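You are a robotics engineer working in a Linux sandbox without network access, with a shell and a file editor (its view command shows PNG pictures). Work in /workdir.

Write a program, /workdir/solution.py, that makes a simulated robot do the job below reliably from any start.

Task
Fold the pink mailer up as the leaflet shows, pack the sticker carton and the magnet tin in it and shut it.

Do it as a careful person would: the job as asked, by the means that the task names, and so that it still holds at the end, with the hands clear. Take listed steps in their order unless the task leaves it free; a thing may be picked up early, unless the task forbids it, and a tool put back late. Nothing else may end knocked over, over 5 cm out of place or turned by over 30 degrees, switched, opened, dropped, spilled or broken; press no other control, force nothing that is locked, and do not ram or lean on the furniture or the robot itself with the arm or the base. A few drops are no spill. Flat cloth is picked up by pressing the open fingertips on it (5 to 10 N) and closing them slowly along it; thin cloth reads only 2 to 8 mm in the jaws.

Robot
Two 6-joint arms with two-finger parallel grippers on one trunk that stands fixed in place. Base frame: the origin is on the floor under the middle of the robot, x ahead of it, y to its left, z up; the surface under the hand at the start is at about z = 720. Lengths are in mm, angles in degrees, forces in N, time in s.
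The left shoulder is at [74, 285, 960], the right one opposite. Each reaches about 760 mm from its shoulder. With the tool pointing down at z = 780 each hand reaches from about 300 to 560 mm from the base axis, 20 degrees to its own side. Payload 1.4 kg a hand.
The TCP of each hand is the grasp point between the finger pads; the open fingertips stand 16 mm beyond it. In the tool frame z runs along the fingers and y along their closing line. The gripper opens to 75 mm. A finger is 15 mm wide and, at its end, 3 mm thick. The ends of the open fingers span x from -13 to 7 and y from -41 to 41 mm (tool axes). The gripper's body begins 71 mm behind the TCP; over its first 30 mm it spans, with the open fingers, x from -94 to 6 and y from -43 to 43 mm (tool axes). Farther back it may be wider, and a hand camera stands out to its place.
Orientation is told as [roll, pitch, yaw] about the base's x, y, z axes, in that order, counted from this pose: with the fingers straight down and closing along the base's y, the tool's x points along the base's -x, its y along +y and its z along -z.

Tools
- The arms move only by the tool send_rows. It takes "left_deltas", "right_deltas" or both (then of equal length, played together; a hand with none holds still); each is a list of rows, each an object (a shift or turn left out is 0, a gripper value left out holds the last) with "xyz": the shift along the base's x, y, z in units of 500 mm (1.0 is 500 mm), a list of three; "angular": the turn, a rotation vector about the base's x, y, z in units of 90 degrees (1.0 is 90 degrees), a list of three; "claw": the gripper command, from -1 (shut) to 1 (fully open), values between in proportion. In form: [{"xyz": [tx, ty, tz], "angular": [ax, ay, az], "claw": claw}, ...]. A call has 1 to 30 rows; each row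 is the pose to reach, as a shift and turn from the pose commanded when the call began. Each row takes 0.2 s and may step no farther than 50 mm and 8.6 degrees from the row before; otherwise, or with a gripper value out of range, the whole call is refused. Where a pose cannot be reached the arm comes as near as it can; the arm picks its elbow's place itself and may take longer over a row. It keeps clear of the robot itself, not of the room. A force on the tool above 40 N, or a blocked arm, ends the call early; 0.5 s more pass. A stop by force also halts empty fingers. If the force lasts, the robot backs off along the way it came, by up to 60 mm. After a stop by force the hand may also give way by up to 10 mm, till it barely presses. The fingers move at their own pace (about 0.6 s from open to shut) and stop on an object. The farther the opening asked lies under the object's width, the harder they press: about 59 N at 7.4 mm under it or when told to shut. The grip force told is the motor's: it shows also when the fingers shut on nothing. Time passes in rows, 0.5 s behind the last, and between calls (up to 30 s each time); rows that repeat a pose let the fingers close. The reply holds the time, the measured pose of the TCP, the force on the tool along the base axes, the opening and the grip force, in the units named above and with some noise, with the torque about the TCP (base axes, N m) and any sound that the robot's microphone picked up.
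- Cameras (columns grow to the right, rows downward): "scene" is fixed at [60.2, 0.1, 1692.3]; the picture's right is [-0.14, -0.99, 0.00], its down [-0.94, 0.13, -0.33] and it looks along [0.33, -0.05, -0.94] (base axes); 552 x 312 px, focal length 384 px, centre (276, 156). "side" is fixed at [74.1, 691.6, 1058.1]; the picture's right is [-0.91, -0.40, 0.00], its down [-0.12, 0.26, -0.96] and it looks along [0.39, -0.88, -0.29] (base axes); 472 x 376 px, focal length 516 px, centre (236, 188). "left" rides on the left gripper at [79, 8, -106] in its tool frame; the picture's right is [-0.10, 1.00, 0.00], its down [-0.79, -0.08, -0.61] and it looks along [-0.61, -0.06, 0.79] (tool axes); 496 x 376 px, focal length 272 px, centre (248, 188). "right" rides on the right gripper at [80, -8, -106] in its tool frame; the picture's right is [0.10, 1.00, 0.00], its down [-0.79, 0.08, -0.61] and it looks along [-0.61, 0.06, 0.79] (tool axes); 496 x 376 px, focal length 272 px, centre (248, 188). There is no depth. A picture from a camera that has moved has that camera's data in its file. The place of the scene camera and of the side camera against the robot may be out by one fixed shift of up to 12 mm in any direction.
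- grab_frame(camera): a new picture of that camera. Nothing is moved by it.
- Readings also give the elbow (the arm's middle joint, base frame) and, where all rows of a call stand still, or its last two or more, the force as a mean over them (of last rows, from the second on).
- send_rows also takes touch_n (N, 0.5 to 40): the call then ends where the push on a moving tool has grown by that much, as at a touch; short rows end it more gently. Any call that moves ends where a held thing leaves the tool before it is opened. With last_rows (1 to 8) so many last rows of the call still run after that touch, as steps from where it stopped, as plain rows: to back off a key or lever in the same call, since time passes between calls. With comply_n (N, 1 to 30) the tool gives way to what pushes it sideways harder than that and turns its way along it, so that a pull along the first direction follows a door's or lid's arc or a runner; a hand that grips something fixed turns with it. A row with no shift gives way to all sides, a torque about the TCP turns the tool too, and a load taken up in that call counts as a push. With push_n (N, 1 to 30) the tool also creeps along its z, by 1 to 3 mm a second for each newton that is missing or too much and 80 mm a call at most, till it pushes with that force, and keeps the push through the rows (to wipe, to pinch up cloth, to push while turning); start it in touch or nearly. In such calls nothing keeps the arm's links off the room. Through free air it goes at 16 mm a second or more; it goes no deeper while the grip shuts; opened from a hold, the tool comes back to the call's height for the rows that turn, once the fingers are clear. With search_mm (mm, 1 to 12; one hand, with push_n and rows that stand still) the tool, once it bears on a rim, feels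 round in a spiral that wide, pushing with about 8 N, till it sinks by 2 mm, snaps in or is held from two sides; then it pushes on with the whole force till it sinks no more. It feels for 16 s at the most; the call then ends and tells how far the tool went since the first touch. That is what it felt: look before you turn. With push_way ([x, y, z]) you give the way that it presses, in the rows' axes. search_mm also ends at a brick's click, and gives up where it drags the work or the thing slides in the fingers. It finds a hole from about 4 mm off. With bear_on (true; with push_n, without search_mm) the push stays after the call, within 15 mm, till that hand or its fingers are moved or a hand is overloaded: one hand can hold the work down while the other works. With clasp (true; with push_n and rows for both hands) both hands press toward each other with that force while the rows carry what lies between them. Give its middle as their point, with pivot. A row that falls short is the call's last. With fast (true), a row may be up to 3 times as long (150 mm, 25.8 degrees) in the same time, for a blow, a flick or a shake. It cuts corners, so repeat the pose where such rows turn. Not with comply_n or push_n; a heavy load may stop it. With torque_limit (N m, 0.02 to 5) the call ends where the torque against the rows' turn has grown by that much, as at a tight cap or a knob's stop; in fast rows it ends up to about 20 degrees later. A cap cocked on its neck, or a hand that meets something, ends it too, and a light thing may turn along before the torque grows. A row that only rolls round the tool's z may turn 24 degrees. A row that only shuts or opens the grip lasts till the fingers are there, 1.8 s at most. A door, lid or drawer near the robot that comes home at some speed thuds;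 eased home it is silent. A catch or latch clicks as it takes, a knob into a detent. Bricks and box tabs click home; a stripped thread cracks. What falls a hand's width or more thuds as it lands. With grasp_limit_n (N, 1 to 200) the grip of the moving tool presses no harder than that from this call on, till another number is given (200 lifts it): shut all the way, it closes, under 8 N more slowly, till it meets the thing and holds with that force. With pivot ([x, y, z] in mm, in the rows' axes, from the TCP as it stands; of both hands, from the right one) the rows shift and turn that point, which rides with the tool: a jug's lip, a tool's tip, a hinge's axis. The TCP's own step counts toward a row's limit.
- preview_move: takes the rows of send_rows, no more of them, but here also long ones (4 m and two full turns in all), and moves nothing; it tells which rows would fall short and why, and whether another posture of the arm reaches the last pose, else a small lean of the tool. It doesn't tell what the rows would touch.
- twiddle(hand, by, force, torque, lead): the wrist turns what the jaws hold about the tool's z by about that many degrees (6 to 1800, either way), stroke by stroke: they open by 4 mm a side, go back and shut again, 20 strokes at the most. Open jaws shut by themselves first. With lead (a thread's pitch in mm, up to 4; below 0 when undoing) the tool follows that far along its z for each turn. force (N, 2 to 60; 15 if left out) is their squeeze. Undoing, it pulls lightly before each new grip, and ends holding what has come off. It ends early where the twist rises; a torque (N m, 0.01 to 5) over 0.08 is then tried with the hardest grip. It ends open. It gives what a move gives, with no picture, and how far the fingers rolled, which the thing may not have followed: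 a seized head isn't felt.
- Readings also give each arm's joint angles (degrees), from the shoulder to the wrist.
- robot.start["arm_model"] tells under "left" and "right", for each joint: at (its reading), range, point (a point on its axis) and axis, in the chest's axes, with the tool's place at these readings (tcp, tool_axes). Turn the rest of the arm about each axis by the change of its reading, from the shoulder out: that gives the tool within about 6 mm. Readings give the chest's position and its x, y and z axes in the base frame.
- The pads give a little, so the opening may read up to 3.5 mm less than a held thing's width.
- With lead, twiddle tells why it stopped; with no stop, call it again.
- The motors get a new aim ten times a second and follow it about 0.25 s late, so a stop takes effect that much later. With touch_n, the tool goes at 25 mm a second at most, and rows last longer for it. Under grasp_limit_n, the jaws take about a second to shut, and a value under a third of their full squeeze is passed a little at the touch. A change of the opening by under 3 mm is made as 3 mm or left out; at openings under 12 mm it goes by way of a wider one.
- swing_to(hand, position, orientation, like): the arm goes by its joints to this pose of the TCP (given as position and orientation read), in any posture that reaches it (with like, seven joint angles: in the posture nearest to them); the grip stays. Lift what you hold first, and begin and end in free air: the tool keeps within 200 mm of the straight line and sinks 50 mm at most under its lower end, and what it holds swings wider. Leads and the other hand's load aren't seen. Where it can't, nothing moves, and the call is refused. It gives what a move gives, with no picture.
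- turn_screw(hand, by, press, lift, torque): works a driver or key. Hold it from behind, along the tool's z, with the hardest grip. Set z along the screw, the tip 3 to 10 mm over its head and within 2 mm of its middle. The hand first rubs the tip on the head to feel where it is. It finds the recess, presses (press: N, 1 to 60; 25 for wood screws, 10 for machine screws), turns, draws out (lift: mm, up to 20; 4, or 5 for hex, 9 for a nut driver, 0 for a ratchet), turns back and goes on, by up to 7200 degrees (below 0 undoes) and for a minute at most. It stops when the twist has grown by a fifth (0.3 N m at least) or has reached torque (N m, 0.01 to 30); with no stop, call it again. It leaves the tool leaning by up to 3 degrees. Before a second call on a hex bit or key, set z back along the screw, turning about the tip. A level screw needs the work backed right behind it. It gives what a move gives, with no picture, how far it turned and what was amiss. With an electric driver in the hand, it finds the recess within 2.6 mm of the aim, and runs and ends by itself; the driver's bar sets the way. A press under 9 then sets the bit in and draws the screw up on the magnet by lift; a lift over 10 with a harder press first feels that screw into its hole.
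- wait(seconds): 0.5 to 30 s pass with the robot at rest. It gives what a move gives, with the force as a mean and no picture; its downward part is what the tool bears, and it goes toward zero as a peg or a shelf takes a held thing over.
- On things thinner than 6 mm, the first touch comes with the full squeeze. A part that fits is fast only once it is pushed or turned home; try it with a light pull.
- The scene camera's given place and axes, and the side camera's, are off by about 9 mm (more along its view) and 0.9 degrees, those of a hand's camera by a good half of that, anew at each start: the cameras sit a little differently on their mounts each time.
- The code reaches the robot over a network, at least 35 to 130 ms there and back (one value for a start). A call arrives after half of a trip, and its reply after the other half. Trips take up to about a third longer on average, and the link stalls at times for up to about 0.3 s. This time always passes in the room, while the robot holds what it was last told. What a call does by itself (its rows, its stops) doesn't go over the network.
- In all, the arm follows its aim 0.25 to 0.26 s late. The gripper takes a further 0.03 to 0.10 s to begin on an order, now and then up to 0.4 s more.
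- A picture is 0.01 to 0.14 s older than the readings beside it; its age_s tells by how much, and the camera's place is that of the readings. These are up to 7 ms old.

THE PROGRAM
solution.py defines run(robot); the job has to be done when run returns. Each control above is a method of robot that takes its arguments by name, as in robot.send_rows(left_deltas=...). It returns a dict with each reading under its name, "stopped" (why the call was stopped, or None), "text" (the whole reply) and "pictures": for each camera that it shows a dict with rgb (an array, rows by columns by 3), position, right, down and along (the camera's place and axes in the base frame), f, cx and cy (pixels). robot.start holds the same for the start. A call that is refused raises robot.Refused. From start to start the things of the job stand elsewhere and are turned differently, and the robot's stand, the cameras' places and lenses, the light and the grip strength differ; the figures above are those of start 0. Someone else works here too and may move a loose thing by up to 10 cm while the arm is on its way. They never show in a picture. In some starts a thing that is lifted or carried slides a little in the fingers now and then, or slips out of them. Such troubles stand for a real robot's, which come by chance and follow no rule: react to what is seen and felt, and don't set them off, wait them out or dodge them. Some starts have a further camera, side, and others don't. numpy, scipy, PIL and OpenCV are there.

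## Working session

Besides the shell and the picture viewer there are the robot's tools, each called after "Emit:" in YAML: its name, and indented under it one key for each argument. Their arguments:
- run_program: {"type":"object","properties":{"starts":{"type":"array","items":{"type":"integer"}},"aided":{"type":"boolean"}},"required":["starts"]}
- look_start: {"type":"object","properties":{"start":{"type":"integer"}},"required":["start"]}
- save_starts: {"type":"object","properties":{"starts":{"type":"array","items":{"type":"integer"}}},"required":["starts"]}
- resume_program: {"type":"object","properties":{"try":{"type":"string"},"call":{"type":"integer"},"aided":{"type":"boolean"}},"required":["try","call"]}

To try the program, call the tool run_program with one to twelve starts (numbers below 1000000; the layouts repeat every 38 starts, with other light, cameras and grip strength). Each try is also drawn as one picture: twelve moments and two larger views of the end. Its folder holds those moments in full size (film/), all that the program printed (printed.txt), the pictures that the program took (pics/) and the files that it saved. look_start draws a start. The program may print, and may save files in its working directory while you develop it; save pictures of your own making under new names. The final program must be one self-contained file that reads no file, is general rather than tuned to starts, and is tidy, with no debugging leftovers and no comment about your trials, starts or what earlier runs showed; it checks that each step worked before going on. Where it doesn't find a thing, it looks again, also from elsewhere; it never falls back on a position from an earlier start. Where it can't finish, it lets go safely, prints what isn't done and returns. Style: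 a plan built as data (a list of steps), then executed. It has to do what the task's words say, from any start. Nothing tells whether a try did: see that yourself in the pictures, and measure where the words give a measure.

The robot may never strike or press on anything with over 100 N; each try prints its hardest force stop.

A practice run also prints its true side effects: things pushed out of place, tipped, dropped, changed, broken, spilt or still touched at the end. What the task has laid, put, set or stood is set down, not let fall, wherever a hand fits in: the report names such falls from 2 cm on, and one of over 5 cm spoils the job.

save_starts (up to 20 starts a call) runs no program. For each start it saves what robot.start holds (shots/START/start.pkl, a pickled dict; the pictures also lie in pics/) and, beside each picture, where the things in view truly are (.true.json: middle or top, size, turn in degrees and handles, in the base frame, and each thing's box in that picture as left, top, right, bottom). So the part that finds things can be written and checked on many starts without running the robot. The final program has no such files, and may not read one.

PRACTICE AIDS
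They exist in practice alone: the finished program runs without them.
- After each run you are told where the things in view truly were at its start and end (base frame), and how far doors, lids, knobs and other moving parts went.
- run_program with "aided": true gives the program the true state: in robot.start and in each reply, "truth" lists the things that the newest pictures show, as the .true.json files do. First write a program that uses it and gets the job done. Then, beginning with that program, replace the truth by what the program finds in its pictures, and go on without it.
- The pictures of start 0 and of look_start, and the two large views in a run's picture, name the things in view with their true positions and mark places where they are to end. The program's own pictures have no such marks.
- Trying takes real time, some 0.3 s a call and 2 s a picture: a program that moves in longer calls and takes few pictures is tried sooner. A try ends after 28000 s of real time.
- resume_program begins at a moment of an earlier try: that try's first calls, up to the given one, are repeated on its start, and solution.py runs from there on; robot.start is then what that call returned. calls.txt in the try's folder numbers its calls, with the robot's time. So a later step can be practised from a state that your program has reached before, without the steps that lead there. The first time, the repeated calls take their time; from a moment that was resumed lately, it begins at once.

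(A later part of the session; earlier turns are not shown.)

View /workdir/v/m.png

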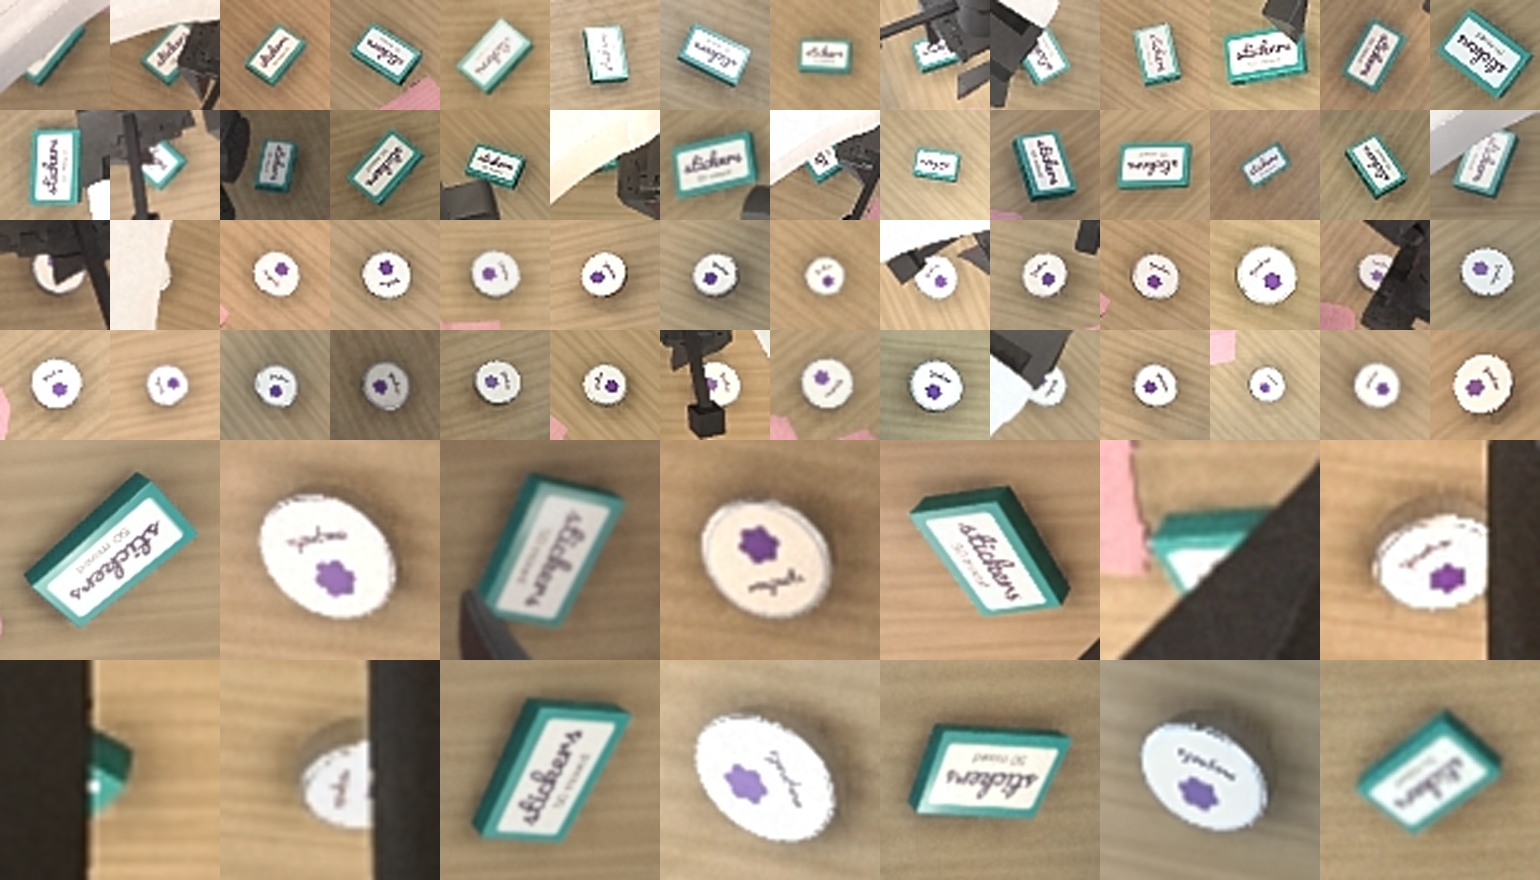

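```bash
cd /workdir && ls && wc -l src/* dev/*.py
```

```text
dev
pics
runs
shots
solution.py
src
src_ctx8a
src_old
start0
v
   140 src/10_geometry.py
   289 src/20_vision.py
   268 src/30_arms.py
   103 src/40_calibrate.py
   117 src/50_job.py
   359 src/60_folding.py
    32 dev/base0.py
    22 dev/cal_a.py
    35 dev/cal_b.py
    38 dev/cal_c.py
    19 dev/dev_geo.py
    19 dev/dev_tab.py
    48 dev/dry.py
    14 dev/e1.py
    42 dev/e10.py
    59 dev/e11.py
    30 dev/e12.py
    29 dev/e13.py
    12 dev/e14.py
     8 dev/e15.py
    10 dev/e16.py
    13 dev/e17.py
     5 dev/e18.py
    19 dev/e19.py
    17 dev/e2.py
     8 dev/e20.py
    12 dev/e21.py
    10 dev/e22.py
    16 dev/e23.py
    22 dev/e24.py
    12 dev/e25.py
    12 dev/e26.py
    13 dev/e27.py
    16 dev/e28.py
     6 dev/e29.py
    19 dev/e3.py
    13 dev/e30.py
    12 dev/e31.py
    12 dev/e32.py
     6 dev/e33.py
    21 dev/e4.py
    21 dev/e5.py
    24 dev/e6.py
    23 dev/e7.py
    31 dev/e8.py
    37 dev/e9.py
    89 dev/harness.py
    23 dev/kfit.py
    18 dev/kin0.py
    11 dev/mont.py
    27 dev/off.py
    51 dev/util.py
    28 dev/x.py
    90 dev/x_old.py
  2430 total
```

```bash
cd /workdir && cat src/00* src/10_geometry.py src/20_vision.py
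```

```text
import contextlib
import re
from collections import namedtuple

import cv2
import numpy as np
from scipy.optimize import least_squares
from scipy.spatial.distance import cdist
from scipy.spatial.transform import Rotation

# ---------------------------------------------------------------- frames

TABLE_Z = 720.0
UP = np.array([0.0, 0.0, 1.0])
TOOL_DOWN = np.diag([-1.0, 1.0, -1.0])
HANDS = ("left", "right")


def unit(v):
    v = np.asarray(v, float)
    return v / np.linalg.norm(v)


def turn(axis, degrees):
    return cv2.Rodrigues(unit(axis) * np.radians(degrees))[0]


def frame(rotation=None, position=(0, 0, 0)):
    result = np.eye(4)
    if rotation is not None:
        result[:3, :3] = rotation
    result[:3, 3] = position
    return result


def inverse(f):
    return frame(f[:3, :3].T, -f[:3, :3].T @ f[:3, 3])


def apply(f, points):
    return np.asarray(points, float) @ f[:3, :3].T + f[:3, 3]


def twist(x):
    """The frame given by a rotation vector in degrees and a shift."""
    return frame(cv2.Rodrigues(np.radians(np.asarray(x[:3], float)))[0], x[3:6])


def turn_about(point, axis, degrees):
    rotation = turn(axis, degrees)
    return frame(rotation, point - rotation @ np.asarray(point, float))


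def on_table(x, y, yaw):
    return frame(turn(UP, yaw), (x, y, TABLE_Z))


def yaw_of(f):
    return np.degrees(np.arctan2(f[1, 0], f[0, 0]))


def wrap(degrees):
    return (degrees + 180.0) % 360.0 - 180.0


# ---------------------------------------------------------------- the mailer
# The mailer's frame lies on the table under the middle of its floor, with x
# along its long side and y toward the lid. Outlines are those of the flat blank.

CARD = 2.6
FLOOR_X, FLOOR_Y, WALL = 93.1, 56.5, 59.2
EAR_X, EAR_END = 89.9, 142.2
TOP_X, INNER_X, INNER_END = 152.3, 159.2, 217.0
LID_Y, TUCK_Y, TUCK_END = 115.7, 225.3, 278.0
WING_X, WING_END = 82.0, 131.7
SLOT_X, SLOT_Y = (84.3, 88.7), (18.0, 42.0)


def mirrored(points, sx=1, sy=1):
    return [(sx * x, sy * y) for x, y in points]


def both_halves(points):
    return points + mirrored(points, sx=-1)[::-1]


def mailer_panels():
    """name: (parent, a point of the hinge, the way from the hinge into the panel, outline)."""
    notch = [(10 * np.sin(a), -LID_Y + 10 * np.cos(a)) for a in np.radians([90, 68, 45, 22, 1])]
    corner = [(58.5 + 19 * np.cos(a), TUCK_END - 19 + 19 * np.sin(a)) for a in np.radians([0, 22, 45, 68, 90])]
    panels = {
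        "floor": (None, None, None, both_halves([(FLOOR_X, -FLOOR_Y), (FLOOR_X, FLOOR_Y)])),
        "front": ("floor", (0, -FLOOR_Y), (0, -1), both_halves([(EAR_X, -FLOOR_Y), (EAR_X, -LID_Y)] + notch)),
        "back": ("floor", (0, FLOOR_Y), (0, 1), both_halves([(EAR_X, FLOOR_Y), (EAR_X, LID_Y)])),
        "lid": ("back", (0, LID_Y), (0, 1), both_halves([(WING_X, LID_Y), (WING_X, TUCK_Y)])),
        "tuck": ("lid", (0, TUCK_Y), (0, 1), both_halves([(77.5, TUCK_Y)] + corner)),
    }
    ear = [(EAR_X, 59.8), (138.5, 60.6), (EAR_END, 64.5), (EAR_END, 97.8), (117.3, 111.8), (EAR_X, 113.8)]
    wing = [(WING_X, 117.8), (94, 120.7), (104, 127.2), (113.8, 136.6), (123.7, 151), (WING_END, 164),
            (WING_END, 200.8), (WING_X, 218.3)]
    for s, side in ((-1, "left"), (1, "right")):
        def strip(x0, y0, x1, y1):
            return mirrored([(x0, -y0), (x1, -y1), (x1, y1), (x0, y0)], s)
        panels[side + " outer"] = ("floor", (s * FLOOR_X, 0), (s, 0), strip(FLOOR_X, 58, TOP_X, 58))
        panels[side + " top"] = (side + " outer", (s * TOP_X, 0), (s, 0), strip(TOP_X, 54.8, INNER_X, 54.6))
        panels[side + " inner"] = (side + " top", (s * INNER_X, 0), (s, 0), strip(INNER_X, 54.6, INNER_END, 51.8))
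        panels[side + " front ear"] = ("front", (s * EAR_X, 0), (s, 0), mirrored(ear, s, -1))
        panels[side + " back ear"] = ("back", (s * EAR_X, 0), (s, 0), mirrored(ear, s))
        panels[side + " wing"] = ("lid", (s * WING_X, 0), (s, 0), mirrored(wing, s))
    return panels


PANELS = mailer_panels()
SLOTS = [mirrored([(SLOT_X[0], SLOT_Y[0]), (SLOT_X[1], SLOT_Y[0]), (SLOT_X[1], SLOT_Y[1]), (SLOT_X[0], SLOT_Y[1])],
                  sx, sy) for sx in (-1, 1) for sy in (-1, 1)]


NAMES = list(PANELS)


class Mailer:
    """Where the mailer lies and how far each crease is folded, named by the panel beyond it."""

    def __init__(self, place, angles=None):
        self.place = place
        self.angles = dict.fromkeys(NAMES[1:], 0.0) | (angles or {})

    def but(self, angles=None, place=None):
        return Mailer(self.place if place is None else place, self.angles | (angles or {}))

    def frames(self):
        """For each panel, the frame that takes it from the flat blank to where it is."""
        frames = {"floor": self.place}
        for name, angle in self.angles.items():
            parent, hinge, way, _ = PANELS[name]
            frames[name] = frames[parent] @ turn_about((*hinge, CARD / 2), (way[1], -way[0], 0), angle)
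        return frames

    def outlines(self):
        return [apply(f, [(x, y, CARD / 2) for x, y in PANELS[name][3]]) for name, f in self.frames().items()]

# ---------------------------------------------------------------- pictures

MAP_SCALE, MAP_ORIGIN = 4.0, np.array([-240.0, -140.0])


def panel_map():
    """A picture of the flat blank that holds each panel's number, from 1."""
    numbers = np.zeros((int(440 * MAP_SCALE), int(480 * MAP_SCALE)), np.uint8)
    outlines = [(n, panel[3]) for n, panel in enumerate(PANELS.values(), 1)] + [(0, slot) for slot in SLOTS]
    for number, outline in outlines:
        cv2.fillPoly(numbers, [np.round((outline - MAP_ORIGIN) * MAP_SCALE).astype(np.int32)], number)
    return numbers


PANEL_MAP = panel_map()


def panel_at(xy):
    cells = np.round((xy - MAP_ORIGIN) * MAP_SCALE)
    cells = np.clip(np.nan_to_num(cells), 0, np.array(PANEL_MAP.shape[::-1]) - 1).astype(int)
    return PANEL_MAP[cells[..., 1], cells[..., 0]]


def rim_points(spacing=4.0):
    """Points on the panels' outlines: panel index, place, outward normal, and whether the card is cut there."""
    rows = []
    for index, outline in [(n, panel[3]) for n, panel in enumerate(PANELS.values())] + [(0, slot) for slot in SLOTS]:
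        corners = np.array(outline, float)
        for a, b in zip(corners, np.roll(corners, -1, 0)):
            count = int(round(np.linalg.norm(b - a) / spacing))
            for point in a + (b - a) * (np.arange(count)[:, None] + 0.5) / max(count, 1):
                for normal in (unit([a[1] - b[1], b[0] - a[0]]) * sign for sign in (1, -1)):
                    if panel_at(point - 0.8 * normal) == index + 1 != panel_at(point + 0.8 * normal):
                        rows.append((index, *point, 0, *normal, 0, panel_at(point + 0.8 * normal) == 0))
    rows = np.array(rows)
    return rows[:, 0].astype(int), rows[:, 1:4], rows[:, 4:7], rows[:, 7] > 0


RIM_PANEL, RIM_POINT, RIM_NORMAL, RIM_CUT = rim_points()


class Picture:
    """A picture with its camera, whose frame has x to the right, y down and z along the view."""

    def __init__(self, shot, level=None):
        self.rgb = np.asarray(shot["rgb"], np.float32)
        axes = np.column_stack([shot["right"], shot["down"], shot["along"]])
        self.camera = frame(Rotation.from_matrix(axes).as_matrix(), shot["position"])
        self.focal, self.centre = shot["f"], np.array([shot["cx"], shot["cy"]]) - 0.5
        self.pink = self.rgb @ np.float32([1, -2, 1])
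        self.soft = cv2.GaussianBlur(self.rgb, (0, 0), 1)
        self.pinkness = self.soft @ np.float32([1, -2, 1]) / (self.soft.sum(2) + 60)
        self.level = np.percentile(self.pinkness, 98.5) - 0.055 if level is None else level
        self.free = np.ones(self.pink.shape, np.float32)
        self.slack = (0.15, 0.7)

    @property
    def eye(self):
        return self.camera[:3, 3]

    def project(self, points, camera=None):
        local = apply(inverse(self.camera if camera is None else camera), points)
        return self.centre + self.focal * local[..., :2] / np.maximum(local[..., 2:], 1.0)

    def ray(self, pixel, camera=None):
        offset = (np.asarray(pixel, float) - self.centre) / self.focal
        rotation = (self.camera if camera is None else camera)[:3, :3]
        return np.concatenate([offset, np.ones_like(offset[..., :1])], -1) @ rotation.T

    def on_level(self, pixel, z):
        return to_level(self.eye, self.ray(pixel), z)

    def evidence(self):
        """1 where the mailer shows, -1 where the table or the room's floor does, 0 elsewhere."""
        pink = self.pinkness > self.level
        tinted = self.soft @ np.float32([1, 0, -1]) > 0.07 * self.soft.sum(2)
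        return self.free * (pink.astype(np.float32) - (tinted & ~pink))

    def covered(self, outlines):
        mask = np.zeros(self.pink.shape, np.uint8)
        for outline in outlines:
            cv2.fillPoly(mask, [np.clip(self.project(outline) * 8, -3e4, 3e4).astype(np.int32)], 1, shift=3)
        return mask


def to_level(eye, rays, z):
    return eye + rays * (z - eye[2]) / np.minimum(rays[..., 2:], -1e-3)


def sample(image, pixels):
    pixels = np.clip(pixels, -50, 5000).astype(np.float32)
    if pixels.ndim == 2:
        return sample(image, pixels[:, None])[:, 0]
    return cv2.remap(image, pixels[..., 0], pixels[..., 1], cv2.INTER_LINEAR, borderValue=0)


def from_above(picture, image, middle, cells, cell, z=TABLE_Z):
    """An image redrawn as a map of a level, with x along its rows and so many cells to each side of a middle."""
    x, y = np.meshgrid(*[middle[k] + np.arange(-cells, cells + 1) * cell for k in (0, 1)])
    return sample(image, picture.project(np.stack([x, y, np.full_like(x, z)], -1)))


def search_mailer(picture, mailer, reach, turns, cell=4.0):
    """The mailer at the place within a reach, and the turn, that fits a picture best."""
    half, spare = int(330 / cell), int(reach / cell)
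    middle = mailer.place[:3, 3]
    evidence = from_above(picture, picture.evidence(), middle, half + spare, cell, TABLE_Z + CARD / 2)
    best = (-np.inf, None)
    for yaw in yaw_of(mailer.place) + np.asarray(turns):
        shape = np.zeros((2 * half + 1,) * 2, np.float32)
        for outline in mailer.but(place=on_table(*middle[:2], yaw)).outlines():
            shadow = to_level(picture.eye, outline - picture.eye, TABLE_Z + CARD / 2) - middle
            cv2.fillPoly(shape, [np.clip(8 * (shadow[:, :2] / cell + half), -3e4, 3e4).astype(np.int32)], 1, shift=3)
        pattern = 1.5 * shape - 0.5 * cv2.dilate(shape, np.ones((9, 9)))
        _, score, _, corner = cv2.minMaxLoc(cv2.matchTemplate(evidence, pattern, cv2.TM_CCORR))
        if score > best[0]:
            best = (score, on_table(*(middle[:2] + (np.array(corner) - spare) * cell), yaw))
    return mailer.but(place=best[1])


def scan_creases(pictures, mailer, choices):
    """The mailer with the best of some choices of angles, by how it covers what is pink."""
    evidences = [picture.evidence() for picture in pictures]

    def score(angles):
        outlines = mailer.but(angles).outlines()
        return sum(cv2.sumElems(evidence * picture.covered(outlines))[0] for picture, evidence in zip(pictures, evidences))

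    return mailer.but(max(choices, key=score))


def find_steps(picture, pixels, normals, radius):
    """Along each normal, how far off the pink ends and how sharply (0 where it can't be seen)."""
    if not len(pixels):
        return np.zeros(0), np.zeros(0)
    steps = np.arange(-radius - 2.5, radius + 3, 0.5)
    lines = pixels[:, None] + steps[None, :, None] * normals[:, None]
    profile = sample(picture.pink, lines)
    along = normals[:, None, ::-1] * [1, -1]
    profile = (profile + sample(picture.pink, lines + along) + sample(picture.pink, lines - along)) / 3
    kernel = np.float32([[0.5, 1, 1, 0.7, 0, -0.7, -1, -1, -0.5]]) / 3.2
    drop = cv2.filter2D(profile, -1, kernel)
    drop[cv2.erode(sample(picture.free, lines), np.ones((1, 9))) < 0.99] = 0
    weighted = drop * (1 - 0.3 * (steps / (radius + 2.5)) ** 2)
    peak = np.argmax(weighted[:, 4:-4], 1) + 4
    a, b, c = (drop[np.arange(len(peak)), peak + k] for k in (-1, 0, 1))
    offset = steps[peak] + 0.25 * np.clip((a - c) / np.minimum(a - 2 * b + c, -1e-3), -2, 2)
    return offset, np.where((b >= a) & (b >= c) & (a > 0) & (c > 0), b, 0)


def nearest_card(frames, eye, rays):
    """How many ray lengths from an eye each ray first meets the mailer."""
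    nearest = np.full(len(rays), np.inf)
    for number, f in enumerate(frames, 1):
        origin, ways = apply(inverse(f), eye), rays @ f[:3, :3]
        lengths = (CARD * (origin[2] > 0) - origin[2]) / np.where(np.abs(ways[:, 2]) < 1e-9, 1e-9, ways[:, 2])
        hit = (lengths > 0) & (panel_at(origin[:2] + lengths[:, None] * ways[:, :2]) == number)
        nearest = np.where(hit, np.minimum(nearest, lengths), nearest)
    return nearest


def placed(frames, panels, points):
    return np.einsum("nij,nj->ni", frames[panels, :3, :3], points) + frames[panels, :3, 3]


def visible_rim(picture, camera, frames):
    """The rim points at which a picture should show the end of the pink: panel, point, pixel, outward normal."""
    eye = camera[:3, 3]
    upper = np.array([apply(inverse(f), eye)[2] > 0 for f in frames])[RIM_PANEL]
    points = RIM_POINT + np.outer(upper, CARD * UP)
    spots = placed(frames, RIM_PANEL, points)
    pixels = picture.project(spots, camera)

    def moved(step):
        return picture.project(placed(frames, RIM_PANEL, points + step), camera) - pixels

    normals = moved(np.cross(UP, RIM_NORMAL))[:, ::-1] * [1, -1]
    normals /= np.linalg.norm(normals, axis=1, keepdims=True) + 1e-9
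    breadth = (moved(-20 * RIM_NORMAL) * normals).sum(1)
    normals *= -np.sign(breadth)[:, None]
    cut_shows = RIM_CUT & ((moved(np.outer(1 - 2 * upper, CARD * UP)) * normals).sum(1) > 1.3)
    clear = np.isinf(nearest_card(frames, eye, picture.ray(pixels + 2.5 * normals, camera)))
    seen = nearest_card(frames, eye, spots - eye) > 1 - 4 / np.linalg.norm(spots - eye, axis=1)
    keep = seen & (clear | cut_shows) & (np.abs(breadth) > 3) & (sample(picture.free, pixels) > 0.99)
    keep &= (spots - eye) @ camera[:3, 2] > 30
    return RIM_PANEL[keep], points[keep], pixels[keep], normals[keep]


class Fit:
    """The mailer fitted to the pink's edges in some pictures, from a guess and how far that may be off."""

    def __init__(self, pictures, guess, slack=(8.0, 3.0), loose=None, radii=(8, 6, 4, 3, 2)):
        self.pictures, self.guess, self.loose = pictures, guess, loose or {}
        self.spread = np.concatenate([(slack[0], slack[0], slack[1]), list(self.loose.values())]
                                     + [np.repeat(picture.slack, 3) for picture in pictures])
        x = np.zeros(len(self.spread))
        for radius in radii:
            self.match(x, radius)
            result = least_squares(self.misfit, x, loss="cauchy", f_scale=max(0.7, radius / 4), max_nfev=5)
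            x = result.x
        self.mailer, self.cameras = self.state(x)
        self.doubt = dict(zip(["x", "y", "yaw", *self.loose],
                              2 * self.spread * np.sqrt(np.diag(np.linalg.pinv(result.jac.T @ result.jac)))))
        fitting = np.concatenate([mark[0] for mark in self.marks])[np.abs(result.fun[:-len(x)]) < 1.2]
        self.found = np.bincount(fitting, minlength=len(NAMES))

    def state(self, x):
        values = x * self.spread
        angles = {name: self.guess.angles[name] + value for name, value in zip(self.loose, values[3:])}
        twists = values[3 + len(self.loose):].reshape(-1, 6)
        return (self.guess.but(angles, self.guess.place @ twist([0, 0, values[2], *values[:2], 0])),
                [picture.camera @ twist(t) for picture, t in zip(self.pictures, twists)])

    def match(self, x, radius):
        mailer, cameras = self.state(x)
        frames = np.array(list(mailer.frames().values()))
        self.marks, self.expected = [], np.zeros(len(NAMES), int)
        for picture, camera in zip(self.pictures, cameras):
            panels, points, pixels, normals = visible_rim(picture, camera, frames)
            self.expected += np.bincount(panels, minlength=len(NAMES))
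            offset, strength = find_steps(picture, pixels, normals, radius)
            good = strength > max(6.0, 0.25 * np.percentile(np.append(strength, 0), 95))
            self.marks.append((panels[good], points[good], (pixels + offset[:, None] * normals)[good], normals[good]))

    def misfit(self, x):
        mailer, cameras = self.state(x)
        frames = np.array(list(mailer.frames().values()))
        errors = [((picture.project(placed(frames, panels, points), camera) - pixels) * normals).sum(1)
                  for picture, camera, (panels, points, pixels, normals) in zip(self.pictures, cameras, self.marks)]
        return np.concatenate(errors + [0.5 * x])

    def share(self, names=NAMES):
        """How much of the edges that should show of some panels was found."""
        indices = [NAMES.index(name) for name in names]
        return self.found[indices].sum() / (self.expected[indices].sum() + 3)


# A finger's sections, from its tip back: tool z, least and most tool x, thickness.
FINGER = np.array([(16, -5, 6.5, 2.5), (-4, -22, 6.5, 5), (-24, -38, 6.5, 12), (-40, -56, 6.5, 20), (-60, -92, 6.5, 28)])
GRIPPER_BODY = np.array([(x, y, z) for x in (-94, 7) for y in (-65, 65) for z in (-60, -72)], float)


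def finger_section(section, side, width):
    z, x0, x1, thick = section
    return [(x, side * (width / 2 + y), z) for x in (x0, x1) for y in (0, thick)]


def hide_gripper(picture, tool, width, margin):
    """Marks the part of a picture that a gripper covers as not free."""
    parts = [GRIPPER_BODY] + [np.array(finger_section(a, side, width) + finger_section(b, side, width))
                              for a, b in zip(FINGER, FINGER[1:]) for side in (-1, 1)]
    covered = np.zeros(picture.free.shape, np.uint8)
    for part in parts:
        corners = np.clip(picture.project(apply(tool, part)), -2000, 2000)
        cv2.fillConvexPoly(covered, cv2.convexHull(corners.astype(np.int32)), 1)
    picture.free[cv2.dilate(covered, np.ones((2 * margin + 1,) * 2)) > 0] = 0


def hide_balls(picture, balls):
    ring = np.column_stack([np.cos(np.arange(12) * np.pi / 6), np.sin(np.arange(12) * np.pi / 6)])
    outlines = []
    for ball in balls:
        if (ball[:3] - picture.eye) @ picture.camera[:3, 2] > 1.5 * ball[3]:
            across = np.linalg.svd((ball[:3] - picture.eye)[None])[2][1:]
            outlines.append(ball[:3] + (ball[3] + 3) * ring @ across)
    picture.free[picture.covered(outlines) > 0] = 0


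FINGERTIP_MARK = np.array([5.3, 39.7, 16.0])


def find_fingertips(picture, tool):
    """The pixels of the two open fingers' foremost points, or None."""
    grey = cv2.GaussianBlur(picture.rgb.max(2), (0, 0), 0.7)
    found = []
    for side in (-1, 1):
        u, v = np.round(picture.project(apply(tool, FINGERTIP_MARK * [1, side, 1]))).astype(int)
        patch = cv2.resize(grey[v - 35:v + 60, u - 45:u + 45], None, fx=4, fy=4, interpolation=cv2.INTER_LINEAR)
        dark, light = np.percentile(patch[-60:], 15), np.percentile(patch[:120], 30)
        _, labels, stats, _ = cv2.connectedComponentsWithStats((patch < (dark + light) / 2).astype(np.uint8))
        if light < 1.6 * dark or len(stats) < 2:
            return None
        rows, columns = np.nonzero(labels == 1 + np.argmax(stats[1:, cv2.CC_STAT_AREA]))
        top = rows < rows.min() + 8
        if rows.min() < 8 or np.ptp(columns[top]) > 45:
            return None
        found.append(np.array([u - 45 + columns[top].mean() / 4 - 0.375, v - 35 + rows.min() / 4 - 0.5]))
    return np.array(found)cat: 'src/00*': No such file or directory
```

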